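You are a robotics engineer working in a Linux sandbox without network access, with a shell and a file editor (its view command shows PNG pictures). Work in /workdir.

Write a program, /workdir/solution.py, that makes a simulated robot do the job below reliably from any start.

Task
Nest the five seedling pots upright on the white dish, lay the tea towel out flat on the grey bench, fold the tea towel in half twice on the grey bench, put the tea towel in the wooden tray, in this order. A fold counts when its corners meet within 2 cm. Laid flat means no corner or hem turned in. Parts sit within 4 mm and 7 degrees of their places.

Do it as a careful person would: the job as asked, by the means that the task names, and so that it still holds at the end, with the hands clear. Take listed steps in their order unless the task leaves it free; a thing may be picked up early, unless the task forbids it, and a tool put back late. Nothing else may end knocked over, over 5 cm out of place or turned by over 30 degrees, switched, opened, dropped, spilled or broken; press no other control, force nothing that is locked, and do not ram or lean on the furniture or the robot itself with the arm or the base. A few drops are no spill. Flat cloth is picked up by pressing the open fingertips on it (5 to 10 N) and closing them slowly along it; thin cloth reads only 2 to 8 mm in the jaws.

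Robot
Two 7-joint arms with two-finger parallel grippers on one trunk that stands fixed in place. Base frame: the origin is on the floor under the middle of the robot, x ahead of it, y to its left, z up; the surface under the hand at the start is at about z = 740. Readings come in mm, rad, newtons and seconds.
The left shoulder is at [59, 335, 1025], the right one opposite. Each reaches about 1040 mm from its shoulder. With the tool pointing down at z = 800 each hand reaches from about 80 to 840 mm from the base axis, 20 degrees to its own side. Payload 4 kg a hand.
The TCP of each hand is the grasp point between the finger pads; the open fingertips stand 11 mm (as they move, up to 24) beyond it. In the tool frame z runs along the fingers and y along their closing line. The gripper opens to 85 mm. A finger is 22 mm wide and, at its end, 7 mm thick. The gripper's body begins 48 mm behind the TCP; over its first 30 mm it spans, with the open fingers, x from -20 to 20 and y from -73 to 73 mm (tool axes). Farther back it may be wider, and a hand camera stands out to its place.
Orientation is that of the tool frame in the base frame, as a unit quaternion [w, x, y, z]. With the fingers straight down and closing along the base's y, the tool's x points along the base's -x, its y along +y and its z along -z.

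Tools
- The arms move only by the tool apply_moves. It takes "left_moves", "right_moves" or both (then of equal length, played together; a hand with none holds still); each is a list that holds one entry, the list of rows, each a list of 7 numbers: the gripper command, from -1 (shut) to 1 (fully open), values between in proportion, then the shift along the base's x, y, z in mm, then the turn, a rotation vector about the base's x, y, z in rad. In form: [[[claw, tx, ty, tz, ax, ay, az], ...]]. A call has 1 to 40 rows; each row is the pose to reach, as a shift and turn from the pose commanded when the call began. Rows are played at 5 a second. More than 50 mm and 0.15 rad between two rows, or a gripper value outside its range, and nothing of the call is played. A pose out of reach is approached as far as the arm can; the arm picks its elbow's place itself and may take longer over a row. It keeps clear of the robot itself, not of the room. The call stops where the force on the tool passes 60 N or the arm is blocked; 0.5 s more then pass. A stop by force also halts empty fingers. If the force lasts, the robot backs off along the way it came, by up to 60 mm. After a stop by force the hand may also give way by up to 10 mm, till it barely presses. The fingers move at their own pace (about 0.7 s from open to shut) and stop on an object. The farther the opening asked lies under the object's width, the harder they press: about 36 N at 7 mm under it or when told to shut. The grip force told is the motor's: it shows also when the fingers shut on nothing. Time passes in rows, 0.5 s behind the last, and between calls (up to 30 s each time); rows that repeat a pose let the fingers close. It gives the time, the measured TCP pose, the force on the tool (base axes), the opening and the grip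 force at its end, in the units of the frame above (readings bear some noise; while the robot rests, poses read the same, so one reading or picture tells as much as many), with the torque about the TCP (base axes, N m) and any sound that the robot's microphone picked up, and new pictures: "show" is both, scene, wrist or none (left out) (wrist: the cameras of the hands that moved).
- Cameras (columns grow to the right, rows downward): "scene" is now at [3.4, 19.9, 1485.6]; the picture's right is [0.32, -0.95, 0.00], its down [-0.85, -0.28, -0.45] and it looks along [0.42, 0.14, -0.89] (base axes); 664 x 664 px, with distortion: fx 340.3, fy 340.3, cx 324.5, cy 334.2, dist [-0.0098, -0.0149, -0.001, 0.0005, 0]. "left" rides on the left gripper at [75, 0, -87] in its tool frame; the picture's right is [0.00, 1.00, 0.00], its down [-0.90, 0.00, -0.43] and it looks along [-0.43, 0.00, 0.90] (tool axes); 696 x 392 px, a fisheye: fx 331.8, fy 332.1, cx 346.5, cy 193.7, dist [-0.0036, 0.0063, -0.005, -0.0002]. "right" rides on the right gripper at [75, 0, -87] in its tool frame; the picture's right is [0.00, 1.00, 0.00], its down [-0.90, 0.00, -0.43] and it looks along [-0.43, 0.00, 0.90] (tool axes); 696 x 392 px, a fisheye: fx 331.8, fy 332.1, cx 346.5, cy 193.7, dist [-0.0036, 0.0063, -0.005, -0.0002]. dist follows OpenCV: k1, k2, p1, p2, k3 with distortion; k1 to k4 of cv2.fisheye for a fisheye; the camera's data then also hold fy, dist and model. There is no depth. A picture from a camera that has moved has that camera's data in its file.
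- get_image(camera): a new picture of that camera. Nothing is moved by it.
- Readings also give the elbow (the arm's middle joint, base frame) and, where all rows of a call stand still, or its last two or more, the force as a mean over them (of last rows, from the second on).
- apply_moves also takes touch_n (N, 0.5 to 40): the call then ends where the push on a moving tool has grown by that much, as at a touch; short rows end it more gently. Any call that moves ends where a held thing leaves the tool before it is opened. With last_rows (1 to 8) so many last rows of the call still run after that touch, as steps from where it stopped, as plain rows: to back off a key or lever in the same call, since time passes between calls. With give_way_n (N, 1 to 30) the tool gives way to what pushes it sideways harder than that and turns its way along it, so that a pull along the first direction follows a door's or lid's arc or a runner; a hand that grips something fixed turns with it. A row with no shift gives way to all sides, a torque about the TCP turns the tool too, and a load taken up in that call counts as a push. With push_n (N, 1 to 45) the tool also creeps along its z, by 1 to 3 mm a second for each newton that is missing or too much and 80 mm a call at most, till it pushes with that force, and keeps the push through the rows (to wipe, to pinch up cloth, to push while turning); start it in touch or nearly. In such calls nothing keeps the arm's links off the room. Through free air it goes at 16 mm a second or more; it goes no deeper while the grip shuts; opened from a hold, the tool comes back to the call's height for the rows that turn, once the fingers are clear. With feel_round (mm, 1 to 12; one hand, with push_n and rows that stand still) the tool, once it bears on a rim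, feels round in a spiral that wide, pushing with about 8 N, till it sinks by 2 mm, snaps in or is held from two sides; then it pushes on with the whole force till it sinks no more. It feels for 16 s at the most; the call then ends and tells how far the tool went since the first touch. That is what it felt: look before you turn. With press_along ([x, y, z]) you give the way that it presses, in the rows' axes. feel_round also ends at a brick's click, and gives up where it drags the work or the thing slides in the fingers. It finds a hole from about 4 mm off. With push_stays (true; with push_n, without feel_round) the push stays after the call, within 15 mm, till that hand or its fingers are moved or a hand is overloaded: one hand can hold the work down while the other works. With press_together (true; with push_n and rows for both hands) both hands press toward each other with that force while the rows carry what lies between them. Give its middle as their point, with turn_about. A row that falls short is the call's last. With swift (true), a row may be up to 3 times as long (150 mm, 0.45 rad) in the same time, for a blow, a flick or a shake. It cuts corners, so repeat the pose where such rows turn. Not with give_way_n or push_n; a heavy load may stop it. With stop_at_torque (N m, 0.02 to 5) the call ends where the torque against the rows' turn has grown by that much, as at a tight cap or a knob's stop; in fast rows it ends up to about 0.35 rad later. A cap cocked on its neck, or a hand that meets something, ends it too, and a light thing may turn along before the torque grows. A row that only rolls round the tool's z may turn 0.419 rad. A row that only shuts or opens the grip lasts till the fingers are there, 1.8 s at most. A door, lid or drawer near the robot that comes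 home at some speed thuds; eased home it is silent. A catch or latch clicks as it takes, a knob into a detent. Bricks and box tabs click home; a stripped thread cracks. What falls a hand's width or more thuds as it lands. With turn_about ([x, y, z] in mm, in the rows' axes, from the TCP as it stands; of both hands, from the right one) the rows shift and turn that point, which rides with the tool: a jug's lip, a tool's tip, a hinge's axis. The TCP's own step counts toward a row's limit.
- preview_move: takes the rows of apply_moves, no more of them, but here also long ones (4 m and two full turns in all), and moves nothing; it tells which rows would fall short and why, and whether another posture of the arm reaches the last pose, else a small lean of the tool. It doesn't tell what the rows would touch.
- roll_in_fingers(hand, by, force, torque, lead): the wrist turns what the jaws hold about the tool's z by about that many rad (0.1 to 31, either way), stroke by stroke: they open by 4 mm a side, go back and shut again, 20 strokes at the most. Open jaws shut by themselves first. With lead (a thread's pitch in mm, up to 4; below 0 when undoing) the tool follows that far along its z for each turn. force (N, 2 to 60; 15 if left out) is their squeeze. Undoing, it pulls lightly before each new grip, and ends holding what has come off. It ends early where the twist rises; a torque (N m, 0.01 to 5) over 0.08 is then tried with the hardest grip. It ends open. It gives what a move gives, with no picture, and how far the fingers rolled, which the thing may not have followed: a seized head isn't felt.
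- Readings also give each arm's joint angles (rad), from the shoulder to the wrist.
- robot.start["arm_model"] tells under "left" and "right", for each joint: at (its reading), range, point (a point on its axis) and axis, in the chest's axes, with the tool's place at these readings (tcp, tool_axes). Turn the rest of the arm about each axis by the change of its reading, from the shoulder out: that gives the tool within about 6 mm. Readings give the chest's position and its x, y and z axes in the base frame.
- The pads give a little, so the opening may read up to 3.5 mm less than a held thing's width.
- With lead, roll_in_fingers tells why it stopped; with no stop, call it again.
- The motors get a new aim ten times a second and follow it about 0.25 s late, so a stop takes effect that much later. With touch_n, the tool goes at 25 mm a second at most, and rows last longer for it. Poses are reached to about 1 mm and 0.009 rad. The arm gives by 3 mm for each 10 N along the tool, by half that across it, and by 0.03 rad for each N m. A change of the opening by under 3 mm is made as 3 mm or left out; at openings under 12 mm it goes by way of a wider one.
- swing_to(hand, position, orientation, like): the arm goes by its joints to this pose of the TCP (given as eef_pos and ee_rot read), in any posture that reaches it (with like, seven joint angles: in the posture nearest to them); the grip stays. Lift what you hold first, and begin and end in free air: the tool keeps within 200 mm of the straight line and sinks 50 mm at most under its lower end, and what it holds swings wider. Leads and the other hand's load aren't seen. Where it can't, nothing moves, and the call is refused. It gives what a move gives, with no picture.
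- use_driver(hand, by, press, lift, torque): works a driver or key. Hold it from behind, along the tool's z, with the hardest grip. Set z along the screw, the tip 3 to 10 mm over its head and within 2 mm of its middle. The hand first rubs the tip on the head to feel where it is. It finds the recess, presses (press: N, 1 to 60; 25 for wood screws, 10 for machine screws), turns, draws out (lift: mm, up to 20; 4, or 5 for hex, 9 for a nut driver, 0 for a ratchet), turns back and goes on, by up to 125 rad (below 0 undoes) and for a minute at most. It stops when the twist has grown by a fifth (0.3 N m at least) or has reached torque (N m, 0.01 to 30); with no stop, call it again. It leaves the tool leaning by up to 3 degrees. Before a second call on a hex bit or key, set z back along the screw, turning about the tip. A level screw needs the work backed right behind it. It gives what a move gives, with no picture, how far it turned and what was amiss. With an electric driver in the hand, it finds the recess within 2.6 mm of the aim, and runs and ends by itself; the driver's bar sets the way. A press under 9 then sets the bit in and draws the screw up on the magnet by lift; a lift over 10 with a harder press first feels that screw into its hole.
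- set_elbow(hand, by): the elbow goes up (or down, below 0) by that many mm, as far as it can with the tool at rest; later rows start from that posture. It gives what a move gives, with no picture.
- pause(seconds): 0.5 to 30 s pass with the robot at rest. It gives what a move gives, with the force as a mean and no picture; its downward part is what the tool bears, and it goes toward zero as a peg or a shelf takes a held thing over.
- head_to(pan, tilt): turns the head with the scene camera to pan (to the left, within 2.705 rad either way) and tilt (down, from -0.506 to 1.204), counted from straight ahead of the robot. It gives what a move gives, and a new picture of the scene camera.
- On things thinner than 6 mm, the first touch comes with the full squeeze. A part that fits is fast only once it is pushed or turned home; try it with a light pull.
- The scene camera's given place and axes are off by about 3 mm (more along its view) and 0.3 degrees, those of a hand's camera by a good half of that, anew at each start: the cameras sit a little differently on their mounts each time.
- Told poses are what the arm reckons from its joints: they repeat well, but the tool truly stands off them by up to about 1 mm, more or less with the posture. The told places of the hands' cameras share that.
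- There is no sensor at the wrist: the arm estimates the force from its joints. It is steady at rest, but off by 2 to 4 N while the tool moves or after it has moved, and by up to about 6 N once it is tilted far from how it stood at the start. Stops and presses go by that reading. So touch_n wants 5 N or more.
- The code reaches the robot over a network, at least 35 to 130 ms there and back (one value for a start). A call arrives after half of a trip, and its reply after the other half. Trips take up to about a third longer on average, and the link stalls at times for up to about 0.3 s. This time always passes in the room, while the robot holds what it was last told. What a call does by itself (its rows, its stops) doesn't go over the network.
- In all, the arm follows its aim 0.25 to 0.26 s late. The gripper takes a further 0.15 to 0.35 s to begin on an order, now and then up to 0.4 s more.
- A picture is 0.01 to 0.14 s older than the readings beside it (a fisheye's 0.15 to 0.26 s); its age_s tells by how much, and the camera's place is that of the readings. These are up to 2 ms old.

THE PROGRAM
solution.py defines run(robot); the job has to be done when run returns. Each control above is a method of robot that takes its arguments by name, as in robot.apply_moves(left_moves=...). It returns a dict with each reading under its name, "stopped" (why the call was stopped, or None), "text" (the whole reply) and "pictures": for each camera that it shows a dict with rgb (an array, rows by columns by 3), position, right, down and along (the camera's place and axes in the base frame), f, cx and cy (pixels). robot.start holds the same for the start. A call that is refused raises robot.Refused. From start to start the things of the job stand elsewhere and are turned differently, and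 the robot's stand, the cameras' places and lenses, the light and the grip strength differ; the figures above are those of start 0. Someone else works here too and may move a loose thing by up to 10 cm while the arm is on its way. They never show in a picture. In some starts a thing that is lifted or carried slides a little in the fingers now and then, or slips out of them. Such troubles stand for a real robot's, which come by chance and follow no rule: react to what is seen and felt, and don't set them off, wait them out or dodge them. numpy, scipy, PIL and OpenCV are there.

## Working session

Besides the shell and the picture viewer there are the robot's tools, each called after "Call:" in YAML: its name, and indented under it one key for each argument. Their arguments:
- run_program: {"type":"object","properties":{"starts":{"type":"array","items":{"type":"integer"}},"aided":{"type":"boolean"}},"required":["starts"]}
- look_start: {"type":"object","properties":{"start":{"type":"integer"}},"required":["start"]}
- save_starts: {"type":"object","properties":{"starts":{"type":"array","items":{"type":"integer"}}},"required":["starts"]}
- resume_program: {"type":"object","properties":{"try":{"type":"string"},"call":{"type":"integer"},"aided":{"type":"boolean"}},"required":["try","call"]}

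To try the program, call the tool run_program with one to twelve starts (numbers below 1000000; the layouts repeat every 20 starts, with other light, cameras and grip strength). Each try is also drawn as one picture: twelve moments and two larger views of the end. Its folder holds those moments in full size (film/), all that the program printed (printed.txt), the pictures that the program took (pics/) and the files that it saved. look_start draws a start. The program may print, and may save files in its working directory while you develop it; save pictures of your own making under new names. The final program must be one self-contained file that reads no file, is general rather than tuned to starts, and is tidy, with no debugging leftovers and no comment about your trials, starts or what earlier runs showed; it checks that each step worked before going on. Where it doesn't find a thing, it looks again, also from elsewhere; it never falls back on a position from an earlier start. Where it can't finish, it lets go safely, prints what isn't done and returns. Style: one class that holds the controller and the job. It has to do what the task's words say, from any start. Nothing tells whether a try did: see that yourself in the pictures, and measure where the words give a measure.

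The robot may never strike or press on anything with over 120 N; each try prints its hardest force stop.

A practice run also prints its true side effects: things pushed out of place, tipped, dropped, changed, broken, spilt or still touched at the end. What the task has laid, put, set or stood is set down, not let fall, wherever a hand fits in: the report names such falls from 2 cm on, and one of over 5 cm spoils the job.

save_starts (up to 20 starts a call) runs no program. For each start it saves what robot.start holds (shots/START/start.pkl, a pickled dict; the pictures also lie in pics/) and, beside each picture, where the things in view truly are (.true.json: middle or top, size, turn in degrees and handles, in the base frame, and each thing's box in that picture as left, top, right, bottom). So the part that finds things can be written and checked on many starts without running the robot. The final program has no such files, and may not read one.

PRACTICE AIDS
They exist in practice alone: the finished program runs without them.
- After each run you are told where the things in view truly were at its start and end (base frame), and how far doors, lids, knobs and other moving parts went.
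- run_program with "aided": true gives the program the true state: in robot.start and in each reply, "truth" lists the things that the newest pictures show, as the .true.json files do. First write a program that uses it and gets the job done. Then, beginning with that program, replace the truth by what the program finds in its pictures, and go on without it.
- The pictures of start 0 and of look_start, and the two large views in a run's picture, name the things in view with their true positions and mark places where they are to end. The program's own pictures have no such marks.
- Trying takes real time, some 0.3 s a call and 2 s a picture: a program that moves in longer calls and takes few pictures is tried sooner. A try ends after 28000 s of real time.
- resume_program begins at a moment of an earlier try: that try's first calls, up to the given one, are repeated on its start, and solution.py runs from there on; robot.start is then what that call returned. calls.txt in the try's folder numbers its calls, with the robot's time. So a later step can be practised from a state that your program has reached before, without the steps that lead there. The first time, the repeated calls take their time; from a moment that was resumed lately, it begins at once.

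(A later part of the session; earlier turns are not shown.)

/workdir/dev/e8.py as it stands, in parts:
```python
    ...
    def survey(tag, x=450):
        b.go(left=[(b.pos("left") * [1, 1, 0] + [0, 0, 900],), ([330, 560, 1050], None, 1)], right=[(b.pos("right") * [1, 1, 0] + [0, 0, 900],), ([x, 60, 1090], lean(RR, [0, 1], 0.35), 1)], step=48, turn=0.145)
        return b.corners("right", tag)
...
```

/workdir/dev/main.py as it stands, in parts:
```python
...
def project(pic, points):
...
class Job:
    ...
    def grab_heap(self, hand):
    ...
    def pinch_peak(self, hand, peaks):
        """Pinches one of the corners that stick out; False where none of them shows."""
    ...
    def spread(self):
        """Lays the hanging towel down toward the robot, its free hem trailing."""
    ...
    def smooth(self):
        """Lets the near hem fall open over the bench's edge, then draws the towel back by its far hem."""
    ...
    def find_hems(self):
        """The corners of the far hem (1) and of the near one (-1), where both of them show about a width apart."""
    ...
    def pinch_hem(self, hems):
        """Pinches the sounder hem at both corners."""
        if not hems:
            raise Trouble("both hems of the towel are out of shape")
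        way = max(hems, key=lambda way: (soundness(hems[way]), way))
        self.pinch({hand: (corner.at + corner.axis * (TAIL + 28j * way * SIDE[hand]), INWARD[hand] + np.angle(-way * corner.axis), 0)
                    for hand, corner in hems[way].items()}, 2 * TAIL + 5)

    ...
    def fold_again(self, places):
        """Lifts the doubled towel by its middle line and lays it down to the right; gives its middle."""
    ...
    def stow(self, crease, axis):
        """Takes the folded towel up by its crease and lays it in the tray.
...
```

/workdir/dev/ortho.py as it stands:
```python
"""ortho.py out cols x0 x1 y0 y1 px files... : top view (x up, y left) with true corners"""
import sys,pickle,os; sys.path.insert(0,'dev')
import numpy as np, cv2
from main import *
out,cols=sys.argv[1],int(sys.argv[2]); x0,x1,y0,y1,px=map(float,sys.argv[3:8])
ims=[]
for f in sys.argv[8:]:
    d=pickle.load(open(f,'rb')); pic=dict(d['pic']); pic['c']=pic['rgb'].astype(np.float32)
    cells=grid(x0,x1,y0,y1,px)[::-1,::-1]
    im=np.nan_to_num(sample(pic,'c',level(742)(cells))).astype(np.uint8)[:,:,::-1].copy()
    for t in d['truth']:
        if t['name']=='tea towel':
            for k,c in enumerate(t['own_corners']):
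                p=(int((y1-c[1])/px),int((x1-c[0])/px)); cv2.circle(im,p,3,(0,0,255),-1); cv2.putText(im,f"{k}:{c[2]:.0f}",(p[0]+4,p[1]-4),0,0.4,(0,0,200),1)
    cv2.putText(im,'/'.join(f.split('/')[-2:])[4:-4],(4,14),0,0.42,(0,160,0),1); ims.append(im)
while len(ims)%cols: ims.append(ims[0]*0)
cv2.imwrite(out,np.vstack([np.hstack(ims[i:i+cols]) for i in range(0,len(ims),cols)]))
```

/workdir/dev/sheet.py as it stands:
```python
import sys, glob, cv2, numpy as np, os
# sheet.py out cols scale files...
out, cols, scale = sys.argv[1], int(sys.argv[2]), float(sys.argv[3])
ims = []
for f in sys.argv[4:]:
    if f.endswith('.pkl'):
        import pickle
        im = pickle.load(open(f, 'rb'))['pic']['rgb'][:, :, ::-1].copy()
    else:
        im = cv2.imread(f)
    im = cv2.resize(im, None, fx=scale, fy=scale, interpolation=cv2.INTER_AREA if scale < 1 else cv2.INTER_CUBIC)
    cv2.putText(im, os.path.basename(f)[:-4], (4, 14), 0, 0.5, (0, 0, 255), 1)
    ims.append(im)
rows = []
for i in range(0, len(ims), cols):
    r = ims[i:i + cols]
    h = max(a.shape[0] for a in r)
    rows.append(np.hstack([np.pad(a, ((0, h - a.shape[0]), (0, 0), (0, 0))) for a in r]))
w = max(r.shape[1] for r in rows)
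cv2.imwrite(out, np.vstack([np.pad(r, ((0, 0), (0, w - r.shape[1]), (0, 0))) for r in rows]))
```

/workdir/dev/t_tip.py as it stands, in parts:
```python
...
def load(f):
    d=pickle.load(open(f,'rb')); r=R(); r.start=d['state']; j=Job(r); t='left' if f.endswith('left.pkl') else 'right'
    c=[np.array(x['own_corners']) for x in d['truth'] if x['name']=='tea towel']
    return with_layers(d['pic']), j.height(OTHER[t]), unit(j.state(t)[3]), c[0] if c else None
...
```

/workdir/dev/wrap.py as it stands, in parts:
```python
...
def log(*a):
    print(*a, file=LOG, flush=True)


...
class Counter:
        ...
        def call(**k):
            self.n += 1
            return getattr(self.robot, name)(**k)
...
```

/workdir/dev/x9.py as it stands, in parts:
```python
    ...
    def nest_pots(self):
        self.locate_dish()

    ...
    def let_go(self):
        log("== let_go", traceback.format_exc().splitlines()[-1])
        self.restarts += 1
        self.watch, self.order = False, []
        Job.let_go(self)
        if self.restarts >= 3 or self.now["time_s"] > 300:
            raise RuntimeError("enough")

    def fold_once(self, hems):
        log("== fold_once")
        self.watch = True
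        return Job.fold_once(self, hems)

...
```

View /tmp/a.png

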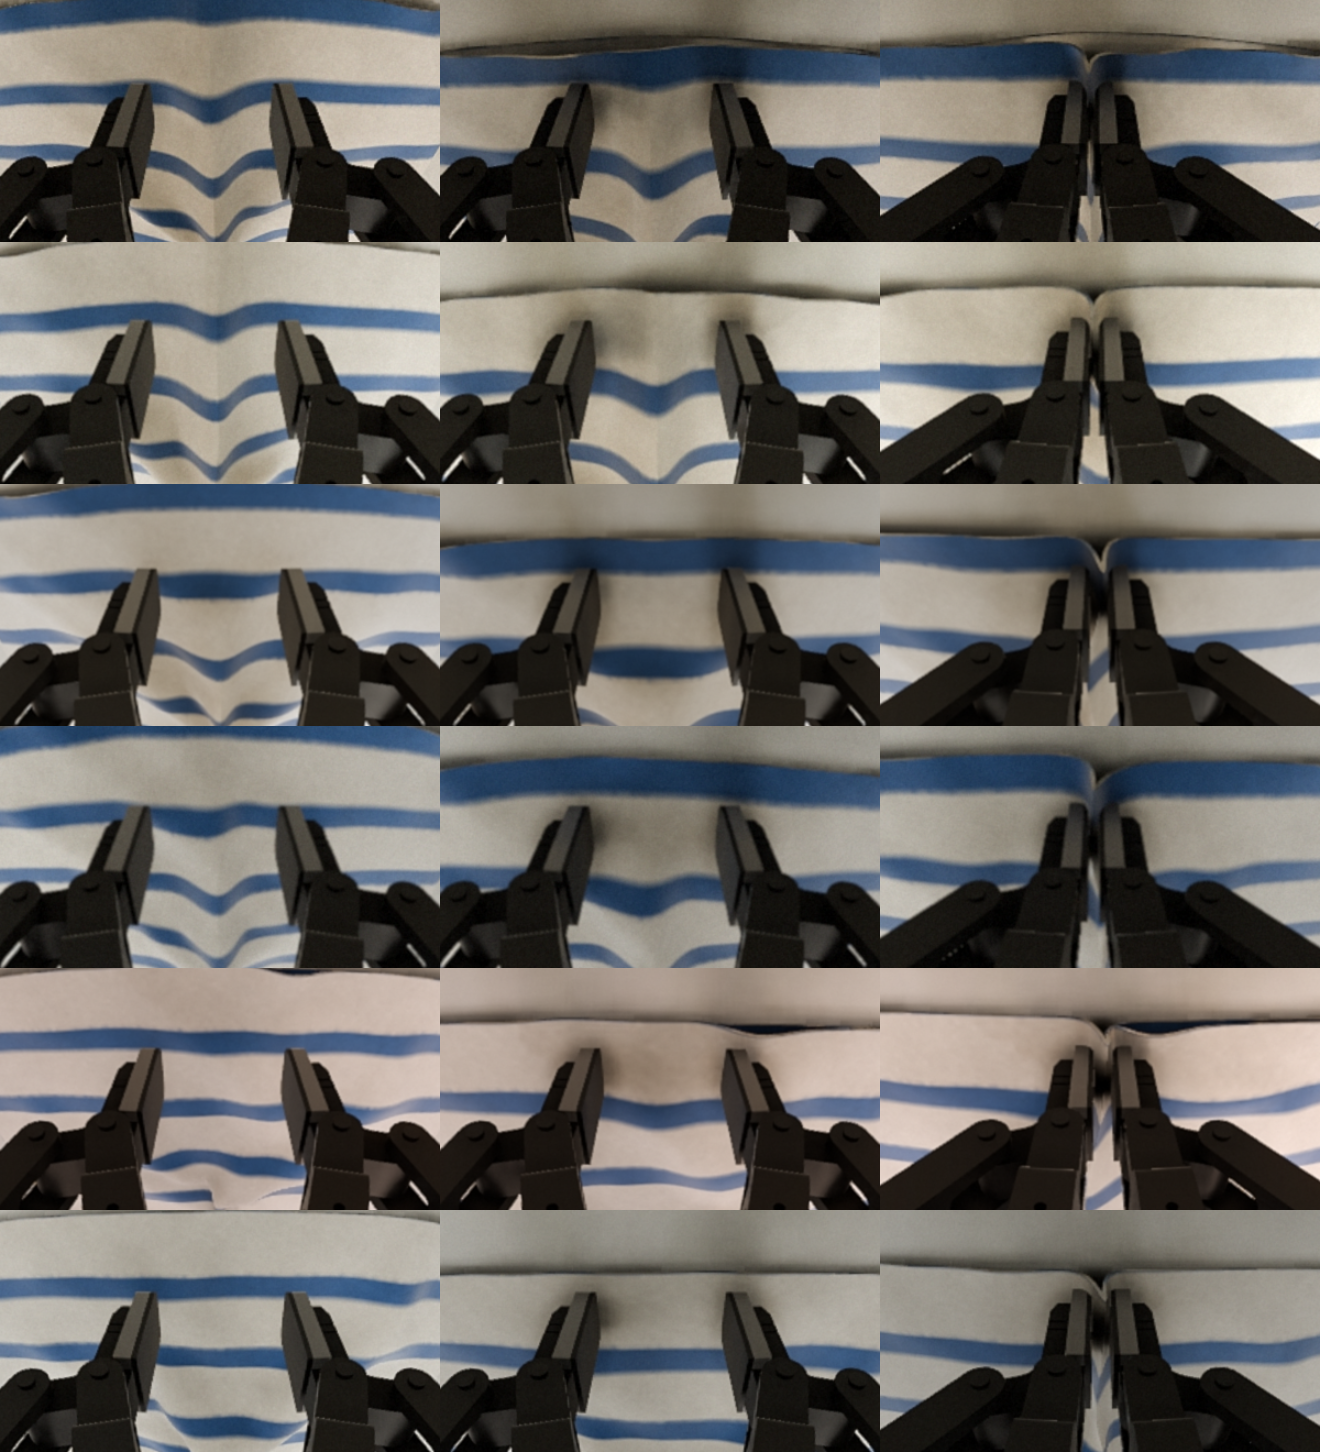

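```bash
cd /workdir && python dev/sheet.py /tmp/a.png 3 0.75 $(for s in 49 52 53 50; do ls runs/021_start$s/s*_shut_slowly*left.pkl | tail -1; ls runs/021_start$s/s*_survey_quarter*right.pkl | sed -n '1p;3p'; done)
```

```text
(no output)
```

View /tmp/a.png

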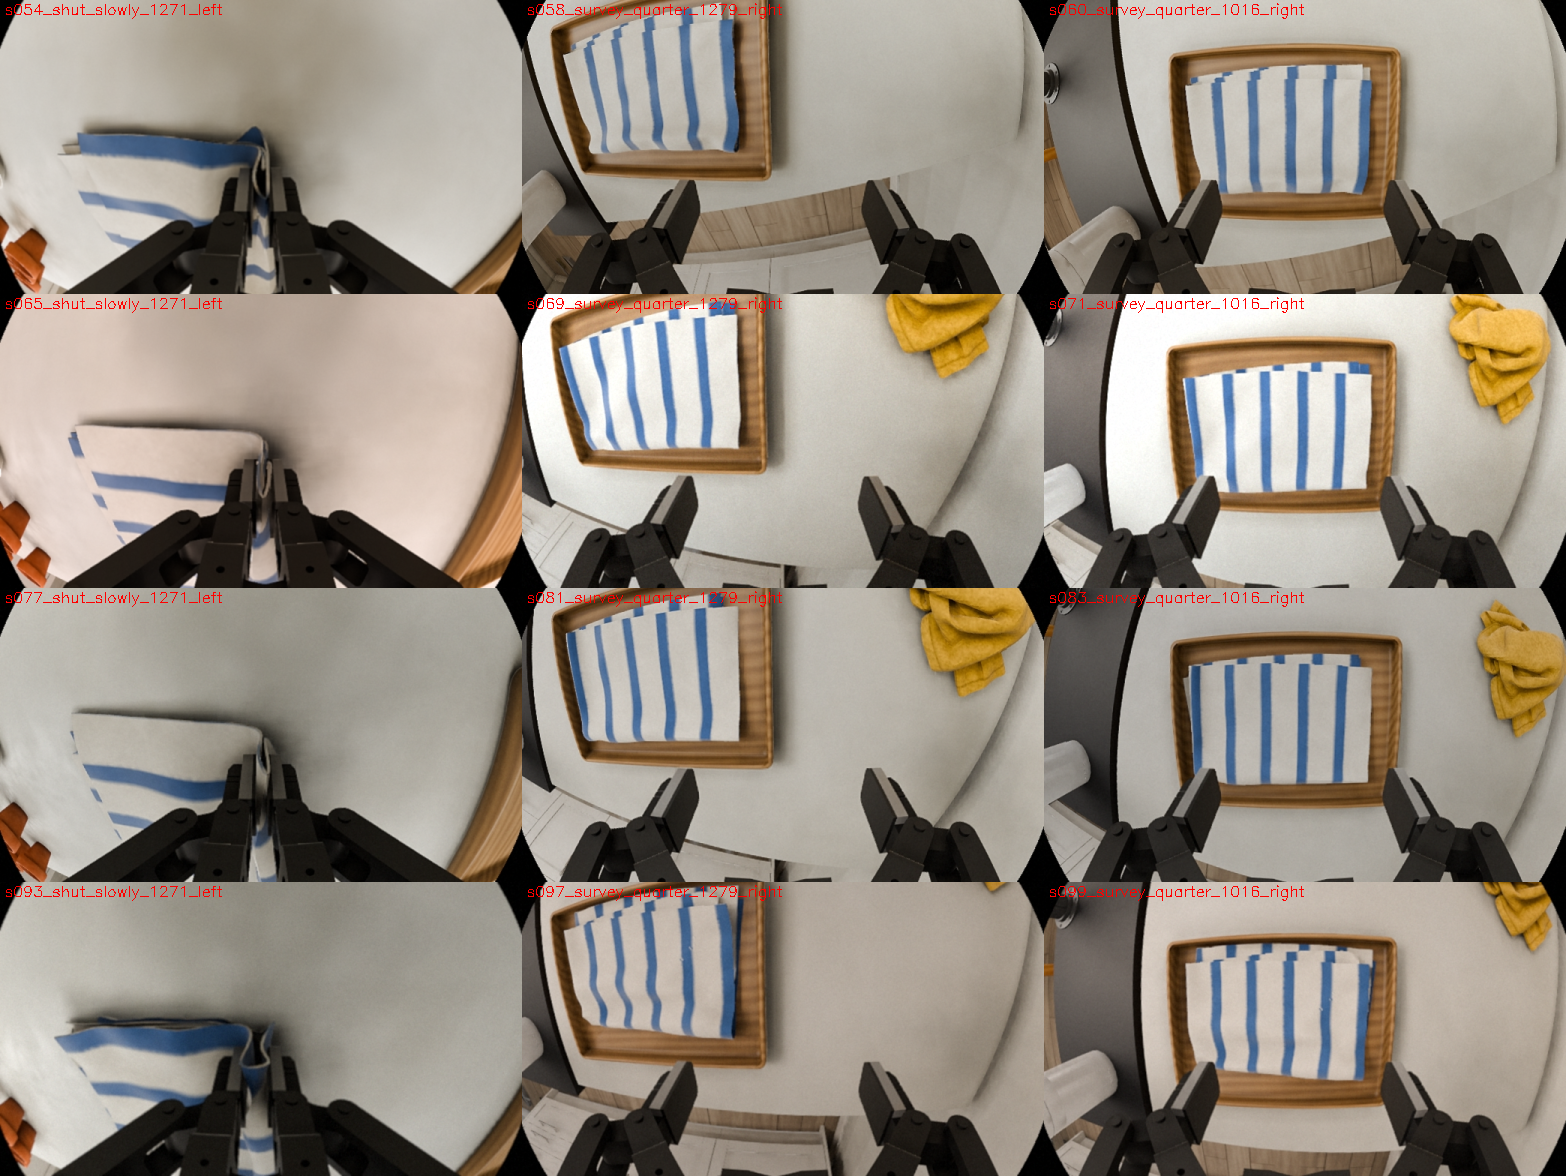

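```bash
cd /workdir && for s in 40 41 42 43 44 48 49 50 52 53 54 57; do echo "--- $s"; grep -A9 "^== pinch_peak" runs/021_start$s/log.txt | grep -E "find_|s0|s1[0-9][0-9]_" | grep -v "find_tip" | sed -E 's/ +find_/ /; s/\[\[.*//' | tr '\n' ' ' | sed -E 's/ +s([01])/\n s\1/g' | cut -c1-260; echo; done; python dev/ortho.py /tmp/a.png 7 200 600 -150 420 2.4 $(ls runs/021_start*/s*pinch_peak*right.pkl)
```

```text
--- 40

 s025_pinch_peak_805_left   stripes -> (445.8+348.2j, <-122.0, 1.00)  corner -> (449.3+353.7j, <-122.0, False, True)  stripes -> (425.4+145.0j, <130.1, 0.50) 

--- 41

 s031_pinch_peak_805_left   stripes -> (447.6+227.5j, <-131.3, 1.00)  corner -> (451.9+232.4j, <-131.3, False, True)  stripes -> (413.0+107.1j, <128.9, 0.98)  corner -> (439.8+73.8j, <128.9, True, True)
 s037_pinch_peak_805_right   stripes -> (297.1+245.0j, <-53.4, 0.50)
 s042_pinch_peak_805_right   stripes -> (315.3+202.0j, <-56.2, 0.35)
 s047_pinch_peak_805_right   stripes -> (350.6+159.3j, <-66.6, 0.37)
 s052_pinch_peak_805_right   stripes -> (320.3+200.6j, <-60.0, 0.50) 

--- 42

 s024_pinch_peak_805_left   stripes -> (406.2+217.6j, <-117.7, 0.99)  corner -> (409.2+223.4j, <-117.7, False, True)  stripes -> (435.1+112.1j, <134.4, 0.50)
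 s032_pinch_peak_805_right   stripes -> (468.5+164.5j, <-130.4, 1.00)  corner -> (472.7+169.5j, <-130.4, False, True) 

--- 43

 s025_pinch_peak_805_left   stripes -> (430.0+354.3j, <-113.8, 1.00)  corner -> (432.6+360.2j, <-113.8, False, True)  stripes -> (429.0+131.9j, <123.6, 1.00)  corner -> (452.6+96.3j, <123.6, True, True)
 s031_pinch_peak_805_right   stripes -> (389.5+172.1j, <-117.2, 0.99)  corner -> (409.1+210.1j, <-117.2, True, True)
 s051_pinch_peak_805_left   stripes -> (464.9+295.4j, <-126.1, 1.00)  corner -> (468.8+300.6j, <-126.1, False, True)  stripes -> (440.0+171.2j, <135.4, 0.95)  corner -> (470.4+141.3j, <135.4, True, True)
 s056_pinch_peak_805_right   stripes -> (423.5+165.4j, <-125.8, 1.00)  corner -> (448.5+200.1j, <-125.8, True, True) 

--- 44

 s045_pinch_peak_805_left   stripes -> (477.0+275.4j, <-129.3, 1.00)  corner -> (481.1+280.5j, <-129.3, False, True)  stripes -> (429.1+104.6j, <130.9, 0.50)
 s051_pinch_peak_805_right   stripes -> (478.8+184.6j, <-130.7, 1.00)  corner -> (483.1+189.5j, <-130.7, False, True) 

--- 48

 s031_pinch_peak_805_left   stripes -> (438.3+412.2j, <-121.2, 1.00)  corner -> (441.7+417.8j, <-121.2, False, True)  stripes -> (395.8+234.4j, <127.3, 0.89)  corner -> (421.7+200.5j, <127.3, True, True)
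 s046_pinch_peak_805_right   stripes -> (419.9+17.3j, <-144.4, 0.13)
 s052_pinch_peak_805_right   stripes -> (356.6+137.4j, <-150.6, 0.91)  corner -> (393.7+158.4j, <-150.6, True, True) 

--- 49

 s024_pinch_peak_805_left   stripes -> (448.8+260.7j, <-129.3, 1.00)  corner -> (475.8+293.7j, <-129.3, True, True)  stripes -> (433.6+107.9j, <118.5, 0.92)  corner -> (436.7+102.2j, <118.5, False, False)
 s030_pinch_peak_805_right   stripes -> (455.1+159.3j, <-129.5, 1.00)  corner -> (482.3+192.3j, <-129.5, True, True) 

--- 50

 s023_pinch_peak_805_left   stripes -> (453.7+302.6j, <-126.5, 1.00)  corner -> (479.0+337.0j, <-126.5, True, True)  stripes -> (432.2+213.2j, <143.0, 0.89)  corner -> (437.4+209.3j, <143.0, False, True)
 s028_pinch_peak_805_right   stripes -> (288.9+279.9j, <-35.6, 0.12)
 s063_pinch_peak_805_left   stripes -> (440.7+338.1j, <-116.2, 1.00)  corner -> (459.5+376.5j, <-116.2, True, True)  stripes -> (440.1+134.7j, <138.1, 0.50)
 s069_pinch_peak_805_right   stripes -> (467.2+169.1j, <-125.1, 1.00)  corner -> (491.7+204.0j, <-125.1, True, True) 

--- 52

 s030_pinch_peak_805_left   stripes -> (413.7+285.5j, <-124.8, 0.40)  stripes -> (461.8+129.4j, <123.1, 1.00)  corner -> (465.3+124.0j, <123.1, False, True)
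 s036_pinch_peak_805_right   stripes -> (437.0+166.2j, <-122.4, 0.83)
 s041_pinch_peak_805_right   stripes -> (479.6+169.6j, <-133.3, 1.00)  corner -> (484.0+174.4j, <-133.3, False, True) 

--- 53

 s043_pinch_peak_805_left   stripes -> (437.0+242.3j, <-131.0, 1.00)  corner -> (465.0+274.5j, <-131.0, True, True)  stripes -> (417.2+89.8j, <122.1, 1.00)  corner -> (420.6+84.2j, <122.1, False, True)
 s053_pinch_peak_805_right   stripes -> (425.9+176.9j, <-130.5, 1.00)  corner -> (430.1+181.8j, <-130.5, False, True) 

--- 54

 s036_pinch_peak_805_left   stripes -> (458.2+273.3j, <-125.0, 1.00)  corner -> (461.9+278.6j, <-125.0, False, True)  stripes -> (448.0+88.8j, <121.9, 1.00)  corner -> (451.4+83.3j, <121.9, False, True)
 s042_pinch_peak_805_right   stripes -> (425.3+135.9j, <-147.9, 0.18)
 s047_pinch_peak_805_right   stripes -> (329.4+202.9j, <-100.9, 0.21) 

--- 57

 s024_pinch_peak_805_left   stripes -> (403.7+280.8j, <-126.8, 0.96)  corner -> (429.3+315.0j, <-126.8, True, True)  stripes -> (427.3+109.8j, <121.1, 1.00)  corner -> (430.7+104.2j, <121.1, False, True)
 s030_pinch_peak_805_right   stripes -> (452.8+227.3j, <-130.5, 0.79)
 s042_pinch_peak_805_right   stripes -> (414.4+246.8j, <-131.2, 0.82)
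 s047_pinch_peak_805_right   stripes -> (409.5+244.4j, <-131.8, 0.79)
 s052_pinch_peak_805_right   stripes -> (442.7+156.0j, <-125.5, 0.80) 
```

View /tmp/a.png

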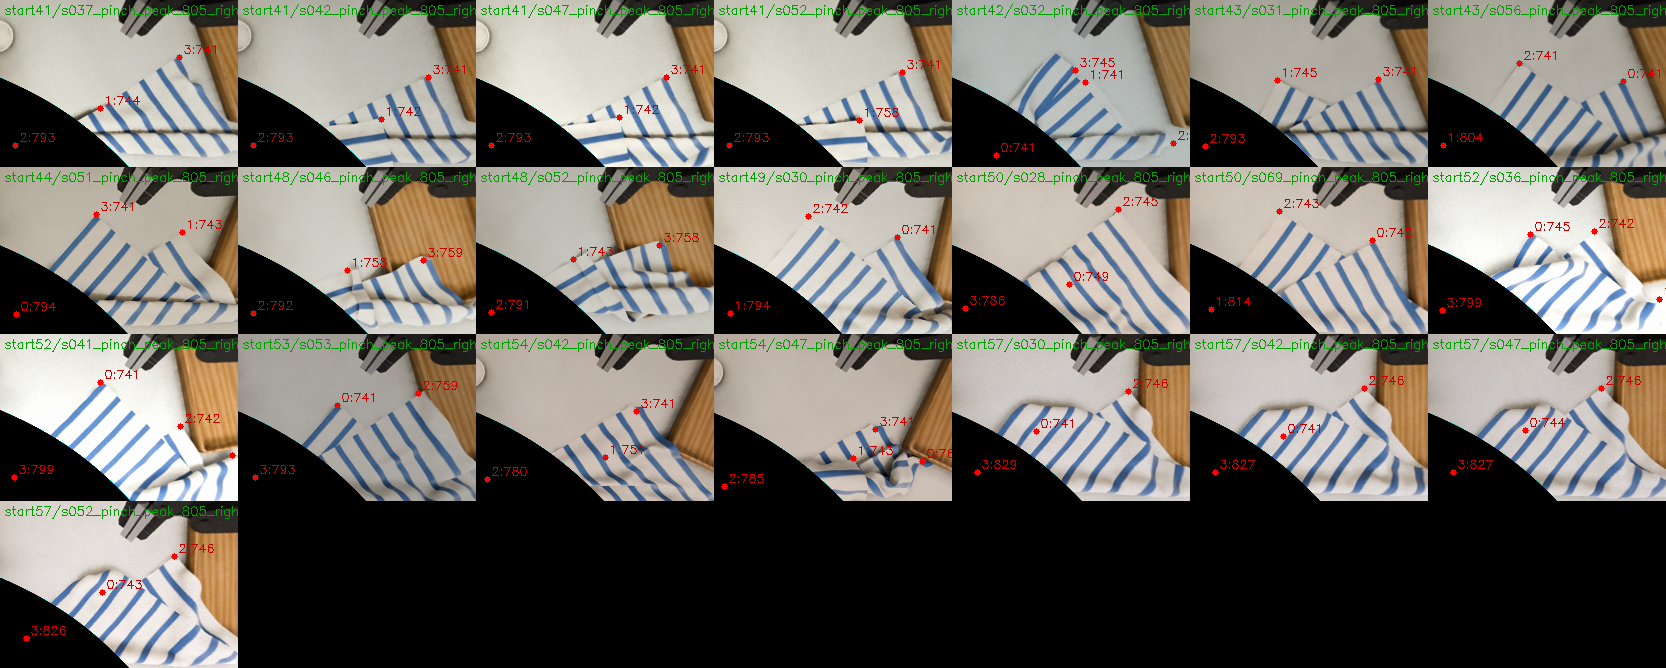

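```bash
cd /workdir && cat > dev/seq.sh <<'E'
for d in "$@"; do echo "${d#runs/}: $(grep -E '^==' $d/log.txt | sed -E 's/== //; s/ after call.*//; s/take_lowest\((.).*/T\1/; s/lay_diagonal\(([0-9]+)[^,]*(, (.))?.*/D\1\3/; s/pinch_peak.*/P/; s/grab_heap.*/G/; s/spread.*/S/; s/smooth.*//; s/find_hems.*//; s/pinch_hem.*/H/; s/let_go.*Trouble:(.*)/[\1]/; s/let_go.*/[]/; s/fold_once.*/F1/; s/fold_again.*/F2/; s/stow.*/ST/; s/survey.*//; s/nest_pots.*/N/' | tr '\n' ' ' | tr -s ' ')"; done
E
bash dev/seq.sh runs/018_* runs/019_* runs/020_*; grep -B3 -A22 -m2 "== take_lowest(left)" runs/021_start40/log.txt | tail -25 | cut -c1-200
```

```text
018_start0: G Tl Tr Tl Tr D565 P [ the towel's second corner does not show] G Tl Tr D553 P S H [ both hems of the towel are out of shape] 
018_start10: G Tl Tr D561 P S iron({'left': Corner(at=np.complex128(200.87 F1 F2 ST 
018_start11: G Tl Tr D549 P S H [ both hems of the towel are out of shape] G Tl Tr Tl Tr D577 P S H S iron({'left': Corner(at=np.complex128(145.00 [ a place is out of reach] 
018_start12: G Tl Tr D564 P S iron({'left': Corner(at=np.complex128(202.59 F1 F2 ST 
018_start13: G Tl Tr D559 P S iron({'left': Corner(at=np.complex128(206.63 F1 F2 ST 
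018_start15: G Tl Tr D558 P S H [ both hems of the towel are out of shape] G Tl Tr D556 P S iron({'left': Corner(at=np.complex128(200.72 F1 F2 ST 
018_start19: G Tl Tr D565 P S [ the towel's far hem does not show] G Tl Tr Tl D580 P S H [ both hems of the towel are out of shape] 
018_start2: G Tl Tr D561 P [ the towel's second corner does not show] G Tl Tr D578 P S iron({'left': Corner(at=np.complex128(200.10 H S iron({'left': Corner(at=np.complex128(198.25 F1 F2 ST 
018_start3: G Tl Tr D559 P S H S iron({'left': Corner(at=np.complex128(200.89 H S iron({'left': Corner(at=np.complex128(200.20 F1 F2 ST 
018_start4: G Tl Tr Tl D552 P S H S [ what the hand held slipped out] 
018_start8: G Tl Tr Tl D584 P S iron({'left': Corner(at=np.complex128(202.30 F1 F2 ST 
018_start9: G Tl Tr D547 P S iron({'left': Corner(at=np.complex128(207.10 F1 F2 ST 
019_start0: G Tl Tr D561 P S F1 F2 ST 
019_start10: G Tl Tr D565 P S F1 F2 ST 
019_start11: G Tl Tr D564 P [ the towel's second corner does not show] G Tl Tr D563 P [ the towel's second corner does not show] 
019_start12: G Tl Tr Tl D565 P S F1 F2 ST 
019_start13: G Tl Tr D557 P S F1 F2 ST 
019_start15: G Tl Tr D548 P [ the towel's second corner does not show] G Tl Tr Tl D564 P S H [ both hems of the towel are out of shape] 
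019_start19: G Tl Tr D556 P [ the towel's second corner does not show] G Tl Tr D572 P S F1 F2 ST 
019_start2: G Tl Tr D557 P S F1 F2 ST 
019_start3: G Tl Tr D562 P S F1 F2 ST 
019_start4: G Tl [ the towel slipped out] G Tl Tr Tl D570 P S F1 F2 ST 
019_start8: G Tl Tr Tl D556 P S [ a place is out of reach] G Tl Tr Tl D557 P S H [ both hems of the towel are out of shape] 
019_start9: G Tl Tr D549 P S H S H S F1 F2 ST 
020_start20: G Tl Tr D551 P [ the towel's second corner does not show] G Tl Tr D565 P S H S H S F1 F2 ST 
020_start21: G Tl Tr D574 P [ the towel's second corner does not show] G Tl Tr D557 P S H S H S F1 F2 ST 
020_start22: G Tl Tr D565 P S F1 F2 ST 
020_start23: G Tl [ what the hand held slipped out] G Tl Tr D546 P [ the towel's second corner does not show] G Tl Tr D554 P S F1 F2 ST 
020_start24: G Tl Tr D583 P S H S [ the towel slipped out] G Tl Tr D581 P [ the towel's second corner does not show] 
020_start25: G Tl Tr Tl D555 P S H S H S H S F1 F2 ST 
020_start29: G Tl Tr Tl Tr Tl D556 P S H S [ what the hand held slipped out] 
020_start30: G Tl Tr Tl Tr D551 P [ the towel's second corner does not show] G Tl Tr D556 P [ the towel's second corner does not show] 
020_start32: G Tl Tr Tl D576 P S H S [ what the hand held slipped out] 
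020_start33: G Tl Tr D571 P S F1 F2 ST 
020_start34: G Tl Tr D548 P S H S H S [ what the hand held slipped out] 
020_start37: G Tl Tr D582 P [ the towel's second corner does not show] G Tl Tr Tl D559 P S H S [ the towel slipped out] 
144s/501 park_491 | r 450.7-559.1j z1000.7 F[0.3, -0.3, 0.1] gap 85.1 gf 0 
147s/514 lift_712 | l 416.2+350.3j z1147.7 F[-1.0, -0.1, -0.3] gap 2.3 gf 42 
== take_lowest(left) after call 83
154s/541 hoist_716 | l 526.8+36.8j z1560.5 F[-1.2, -1.3, 0.3] gap 2.3 gf 42 
156s/546 hoist_716 | l 540.8-0.4j z1610.1 F[0.1, -1.0, -2.2] gap 2.3 gf 41 
170s/594 find_tip_723 | r 494.4-164.8j z934.8 F[2.4, -4.4, -0.3] gap 85.1 gf 0 
    s026_find_tip_724_right [[539, 2, 1587], [554, -85, 1168], [556, 35, 1061], [554, -85, 1340]] open 0.06
172s/601 find_tip_728 | l 540.2+0.4j z1569.9 F[1.6, -0.3, -0.7] gap 2.3 gf 42 
    s027_find_tip_729_right [[539, 3, 1547], [555, -84, 1127], [554, 36, 1020], [556, -84, 1300]] open 0.07
173s/605 find_tip_728 | l 539.6+0.3j z1530.0 F[-0.5, -0.4, -1.4] gap 2.3 gf 42 
    s028_find_tip_729_right [[538, 3, 1507], [555, -85, 1087], [554, 36, 981], [557, -84, 1260]] open 0.07
175s/611 find_tip_728 | l 540.4+0.1j z1490.1 F[-1.7, -0.5, -1.0] gap 2.3 gf 42 
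    s029_find_tip_729_right [[539, 3, 1467], [555, -85, 1048], [554, 36, 941], [557, -84, 1220]] open 0.06
      lowest_tip -> None
177s/618 find_tip_728 | l 539.2-0.7j z1450.1 F[-0.2, 0.4, -0.4] gap 2.3 gf 42 
    s030_find_tip_729_right [[538, 2, 1427], [552, -87, 1008], [554, 34, 901], [555, -86, 1181]] open 0.06
      lowest_tip -> None
178s/624 find_tip_728 | l 540.7+0.5j z1409.5 F[0.5, 0.7, 1.1] gap 2.3 gf 42 
    s031_find_tip_729_right [[539, 3, 1387], [554, -85, 967], [556, 35, 860], [556, -84, 1140]] open 0.07
      lowest_tip -> (546.2, 8.07, 875.7)
180s/630 find_tip_728 | l 539.5+0.3j z1370.3 F[0.7, -1.1, 0.2] gap 2.3 gf 42 
    s032_find_tip_729_right [[538, 3, 1347], [554, -84, 928], [555, 36, 821], [558, -84, 1101]] open 0.06
      lowest_tip -> None
182s/639 hoist_716 | l 541.0-0.3j z1609.4 F[-1.0, -1.6, -0.6] gap 2.3 gf 42 
185s/647 find_tip_723 | r 527.5-169.5j z934.1 F[1.0, -6.3, -2.3] gap 85.1 gf 0 
```

```bash
cd /workdir && awk '/== pinch_peak/{p=1} p' runs/021_start40/log.txt | grep -v "find_tip_7.. | l 5[34].\..[+-]0" | cut -c1-170 | head -90
```

```text
== pinch_peak(left, {'left': np.complex128(410.037000 after call 72
123s/437 pinch_peak_804 | l 420.2+138.3j z949.9 F[-0.7, 1.1, 2.4] gap 0.0 gf 31 
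    s025_pinch_peak_805_left [[452, 357, 741], [260, -50, 821], [423, 153, 741], [185, 521, 741]] open 0.53
      find_stripes -> (445.8+348.2j, <-122.0, 1.00)
      find_corner -> (449.3+353.7j, <-122.0, False, True)
      find_stripes -> (425.4+145.0j, <130.1, 0.50)
130s/461 pinch_peak_813 | l 416.9+334.3j z800.1 F[-0.6, -0.8, 1.9] gap 40.0 gf 0 
132s/466 pinch_peak_813 | l 415.6+349.9j z747.1 F[-1.5, -1.1, 2.9] gap 43.9 gf 0 
133s/469 bear_down_668 | l 416.1+350.7j z742.8 F[0.5, 0.1, 2.3] gap 43.6 gf 0 
134s/472 bear_down_668 | l 416.4+350.2j z739.7 F[-0.6, -0.5, 4.8] gap 43.9 gf 0 
135s/475 bear_down_668 | l 416.6+350.2j z739.5 F[-1.1, 0.0, 9.9] gap 43.9 gf 1 
137s/482 pinch_peak_813 | l 417.4+350.8j z741.7 F[-1.4, 0.8, 9.2] gap 2.3 gf 42 
139s/487 withdraw_1073 | r 259.7-38.5j z800.1 F[0.0, -1.2, -0.1] gap 85.1 gf 0 
144s/501 park_491 | r 450.7-559.1j z1000.7 F[0.3, -0.3, 0.1] gap 85.1 gf 0 
147s/514 lift_712 | l 416.2+350.3j z1147.7 F[-1.0, -0.1, -0.3] gap 2.3 gf 42 
== take_lowest(left) after call 83
154s/541 hoist_716 | l 526.8+36.8j z1560.5 F[-1.2, -1.3, 0.3] gap 2.3 gf 42 
156s/546 hoist_716 | l 540.8-0.4j z1610.1 F[0.1, -1.0, -2.2] gap 2.3 gf 41 
170s/594 find_tip_723 | r 494.4-164.8j z934.8 F[2.4, -4.4, -0.3] gap 85.1 gf 0 
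    s026_find_tip_724_right [[539, 2, 1587], [554, -85, 1168], [556, 35, 1061], [554, -85, 1340]] open 0.06
    s027_find_tip_729_right [[539, 3, 1547], [555, -84, 1127], [554, 36, 1020], [556, -84, 1300]] open 0.07
    s028_find_tip_729_right [[538, 3, 1507], [555, -85, 1087], [554, 36, 981], [557, -84, 1260]] open 0.07
    s029_find_tip_729_right [[539, 3, 1467], [555, -85, 1048], [554, 36, 941], [557, -84, 1220]] open 0.06
      lowest_tip -> None
    s030_find_tip_729_right [[538, 2, 1427], [552, -87, 1008], [554, 34, 901], [555, -86, 1181]] open 0.06
      lowest_tip -> None
    s031_find_tip_729_right [[539, 3, 1387], [554, -85, 967], [556, 35, 860], [556, -84, 1140]] open 0.07
      lowest_tip -> (546.2, 8.07, 875.7)
    s032_find_tip_729_right [[538, 3, 1347], [554, -84, 928], [555, 36, 821], [558, -84, 1101]] open 0.06
      lowest_tip -> None
182s/639 hoist_716 | l 541.0-0.3j z1609.4 F[-1.0, -1.6, -0.6] gap 2.3 gf 42 
185s/647 find_tip_723 | r 527.5-169.5j z934.1 F[1.0, -6.3, -2.3] gap 85.1 gf 0 
    s033_find_tip_724_right [[539, 3, 1587], [552, -84, 1167], [556, 35, 1060], [556, -84, 1340]] open 0.06
    s034_find_tip_729_right [[538, 2, 1548], [552, -84, 1128], [554, 35, 1021], [559, -86, 1301]] open 0.07
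    s035_find_tip_729_right [[538, 3, 1508], [551, -83, 1088], [552, 36, 981], [558, -85, 1261]] open 0.07
    s036_find_tip_729_right [[538, 3, 1467], [552, -83, 1047], [557, 35, 940], [557, -84, 1220]] open 0.07
      lowest_tip -> (554.6, 8.16, 944.0)
192s/672 take_lowest_748 | r 556.1+30.0j z965.1 F[2.3, -6.4, -0.7] gap 85.1 gf 0 
194s/679 take_lowest_749 | r 556.4+30.1j z965.4 F[1.2, -5.3, -1.9] gap 0.0 gf 34 
196s/683 take_lowest_755 | r 556.4+30.0j z965.3 F[1.3, -5.2, -1.8] gap 84.8 gf 0 
197s/689 take_lowest_756 | r 545.7-112.2j z965.9 F[2.3, -5.5, -1.7] gap 84.8 gf 0 
199s/695 hoist_716 | l 539.5-0.0j z1610.7 F[-0.9, -2.0, -0.2] gap 2.3 gf 42 
203s/705 find_tip_723 | r 478.5-158.2j z935.2 F[3.5, -3.7, -1.1] gap 84.8 gf 0 
    s037_find_tip_724_right [[538, 3, 1587], [551, -84, 1167], [555, 35, 1060], [555, -84, 1340]] open 0.06
    s038_find_tip_729_right [[539, 3, 1547], [551, -83, 1127], [555, 37, 1021], [558, -84, 1300]] open 0.07
    s039_find_tip_729_right [[538, 3, 1507], [550, -84, 1087], [553, 36, 980], [556, -84, 1260]] open 0.06
    s040_find_tip_729_right [[539, 2, 1468], [552, -84, 1048], [555, 35, 941], [557, -84, 1221]] open 0.06
      lowest_tip -> (551.5, 32.2, 945.0)
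210s/734 take_lowest_748 | r 560.4+52.5j z965.6 F[3.2, -4.8, -0.6] gap 84.8 gf 0 
212s/739 take_lowest_749 | r 559.8+52.3j z965.7 F[2.5, -5.0, -0.2] gap 0.0 gf 34 
214s/743 take_lowest_755 | r 559.8+52.3j z965.6 F[2.6, -5.0, -0.3] gap 85.1 gf 0 
216s/748 take_lowest_756 | r 507.4-79.5j z965.7 F[2.3, -5.5, 0.5] gap 85.1 gf 0 
217s/754 hoist_716 | l 540.0+0.1j z1609.5 F[0.1, 0.2, 0.1] gap 2.3 gf 42 
220s/762 find_tip_723 | r 511.2-167.5j z935.0 F[2.1, -5.1, -1.7] gap 85.1 gf 0 
    s041_find_tip_724_right [[538, 3, 1587], [549, -81, 1167], [550, 36, 1060], [554, -82, 1339]] open 0.06
    s042_find_tip_729_right [[538, 3, 1547], [548, -80, 1126], [552, 35, 1020], [555, -83, 1299]] open 0.06
    s043_find_tip_729_right [[538, 2, 1507], [547, -82, 1087], [551, 35, 980], [553, -84, 1260]] open 0.06
    s044_find_tip_729_right [[538, 3, 1468], [548, -83, 1048], [550, 35, 941], [554, -84, 1221]] open 0.06
      lowest_tip -> (546.1, 26.5, 946.5)
227s/785 take_lowest_748 | r 549.8+48.9j z967.4 F[1.3, -5.8, -2.5] gap 85.1 gf 0 
229s/790 take_lowest_749 | r 549.5+48.4j z967.4 F[1.0, -4.2, -1.6] gap 0.0 gf 34 
231s/794 take_lowest_755 | r 549.5+48.4j z967.4 F[1.0, -4.1, -1.6] gap 85.1 gf 0 
232s/797 take_lowest_756 | r 526.1-91.9j z967.4 F[2.8, -4.4, -3.0] gap 85.1 gf 0 
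== let_go <run_path>.Trouble: the towel's lowest corner could not be taken
234s/802 let_go_1059 | r 526.2-91.7j z967.3 F[2.6, -3.8, -2.4] gap 70.4 gf 0 
235s/804 withdraw_1073 | r 526.2-91.7j z967.3 F[2.5, -3.9, -2.4] gap 85.1 gf 0 
239s/814 park_489 | r 369.5-440.0j z1040.7 F[1.7, -0.5, 0.6] gap 85.1 gf 0 
244s/826 park_491 | r 450.2-560.1j z999.5 F[0.3, -0.8, 0.8] gap 85.1 gf 0 
244s/829 hoist_716 | l 540.3-0.1j z1490.1 F[-0.2, -1.8, -0.9] gap 2.3 gf 42 
252s/862 let_go_1066 | l 399.7+209.9j z785.1 F[0.4, 0.3, 0.6] gap 2.3 gf 42 
254s/867 withdraw_1073 | l 399.8+210.0j z785.4 F[0.5, 0.5, 1.4] gap 85.1 gf 0 
257s/870 park_491 | l 450.1+560.5j z1000.4 F[-0.1, 0.5, 0.9] gap 85.1 gf 0 
== grab_heap(left) after call 149
    s045_grab_heap_703_scene [[356, 206, 741], [481, 146, 742], [544, 228, 741], [555, 107, 741]] open 0.19
260s/874 grab_heap_706 | l 520.2+221.5j z829.7 F[-0.3, 0.1, 2.7] gap 59.9 gf 0 
264s/885 grab_heap_707 | l 520.7+221.1j z747.0 F[-0.7, -0.7, 3.8] gap 59.9 gf 0 STOP stopped in row 19 (left hand): the force on the tool changed by as much as was asked;
267s/897 grab_heap_708 | l 520.2+220.2j z751.4 F[-0.8, -1.1, 8.0] gap 10.8 gf 40 
270s/912 lift_712 | l 519.9+222.2j z1146.5 F[-1.0, 0.3, 1.6] gap 9.2 gf 34 
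== take_lowest(left) after call 154
274s/936 hoist_716 | l 540.3-1.1j z1609.9 F[0.8, -0.3, -2.0] gap 9.2 gf 33 
278s/954 find_tip_723 | r 494.1-163.8j z934.9 F[1.7, -4.3, -0.6] gap 85.1 gf 0 
    s046_find_tip_724_right [[514, -64, 1466], [493, -78, 1443], [543, 10, 1305], [557, -57, 1580]] open 0.09
    s047_find_tip_729_right [[514, -63, 1426], [494, -77, 1403], [543, 11, 1265], [558, -56, 1540]] open 0.09
    s048_find_tip_729_right [[514, -63, 1386], [493, -76, 1363], [542, 13, 1226], [558, -55, 1500]] open 0.09
    s049_find_tip_729_right [[514, -63, 1347], [493, -76, 1323], [542, 11, 1186], [557, -55, 1461]] open 0.09
      lowest_tip -> None
    s050_find_tip_729_right [[514, -62, 1306], [494, -74, 1282], [540, 12, 1146], [559, -56, 1420]] open 0.09
      lowest_tip -> None
    s051_find_tip_729_right [[514, -62, 1266], [492, -74, 1242], [540, 12, 1106], [559, -55, 1380]] open 0.09
      lowest_tip -> None
```

```bash
cd /workdir && cat dev/both.py | head -30; python dev/both.py /tmp/a.png 5 150 800 2.0 'find_hems' runs/021_start42 runs/021_start43 runs/021_start48
```

```text
"""both.py out cols x0 x1 px stage-regex runs... : merged top view of the left+right pictures that follow each stage mark"""
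import sys,pickle,os,re; sys.path.insert(0,'dev')
import numpy as np, cv2
from main import *
out,cols=sys.argv[1],int(sys.argv[2]); x0,x1,px=map(float,sys.argv[3:6]); rx=sys.argv[6]
ims=[]
for run in sys.argv[7:]:
    L=open(run+'/log.txt').read().splitlines()
    for i,l in enumerate(L):
        if re.match('== '+rx,l):
            names=[]
            for m in L[i+1:]:
                if m.startswith('=='): break
                k=re.match(r'\s+(s\d+_\w+_(left|right))',m)
                if k: names.append(k[1])
            if len(names)<2: continue
            ds=[pickle.load(open(f'{run}/{n}.pkl','rb')) for n in names[:2]]
            yc=np.mean([d['pic']['position'][1] for d in ds])
            y0,y1=yc-220,yc+220
            cells=grid(x0,x1,y0,y1,px)[::-1,::-1]
            v=[]
            for d in ds:
                pic=dict(d['pic']); pic['c']=pic['rgb'].astype(np.float32)
                v.append(np.nan_to_num(sample(pic,'c',level(742)(cells))))
            im=np.clip(np.where((cells.imag>yc)[...,None],v[0],v[1])*1.15,0,255).astype(np.uint8)[:,:,::-1].copy()
            for t in ds[0]['truth']:
                if t['name']=='tea towel':
                    for k,c in enumerate(t['own_corners']):
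                        p=(int((y1-c[1])/px),int((x1-c[0])/px)); cv2.circle(im,p,2,(0,0,255),-1)
            cv2.putText(im,run.split('start')[1]+' '+names[0][:4],(4,14),0,0.5,(0,120,0),2); ims.append(im)
10
```

View /tmp/a.png

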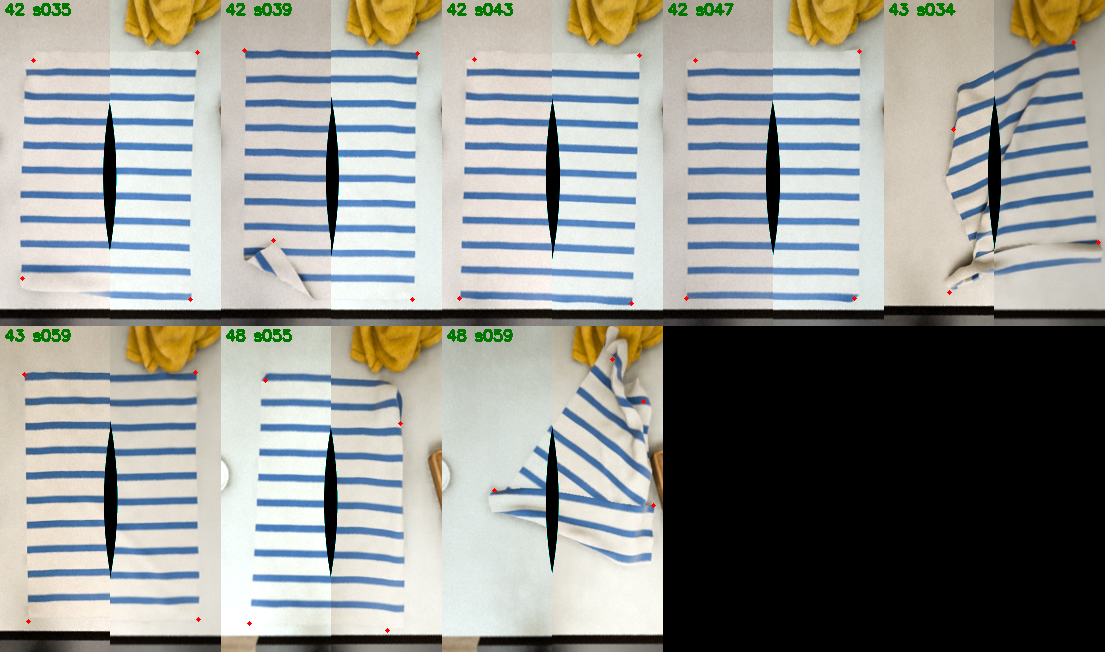

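```bash
cd /workdir && python - <<'E'
import glob,pickle,cv2,numpy as np,sys
sys.path.insert(0,'dev')
from main import *
rows=[]
for s in (53,52,49,44):
    fs=sorted(glob.glob(f'runs/021_start{s}/s*_survey_half*'))[:4]
    ims=[]
    for f in fs:
        d=pickle.load(open(f,'rb')); pic=d['pic']; sd=1 if 'left' in f else -1
        u,v=project(pic,np.array([535,232+172*sd,742.])); u,v=int(u),int(v)
        im=np.pad(pic['rgb'],((80,80),(80,80),(0,0)))[v+80-45:v+80+45,u+80-65:u+80+65,::-1]
        im=cv2.resize(im,None,fx=3,fy=3,interpolation=cv2.INTER_CUBIC); cv2.putText(im,f"{s} {f[-9:-4]} {pic['position'].astype(int)}",(4,14),0,0.5,(0,0,255),1); ims.append(im)
    rows.append(np.hstack(ims))
cv2.imwrite('/tmp/a.png',np.vstack(rows))
E
```

```text
(no output)
```

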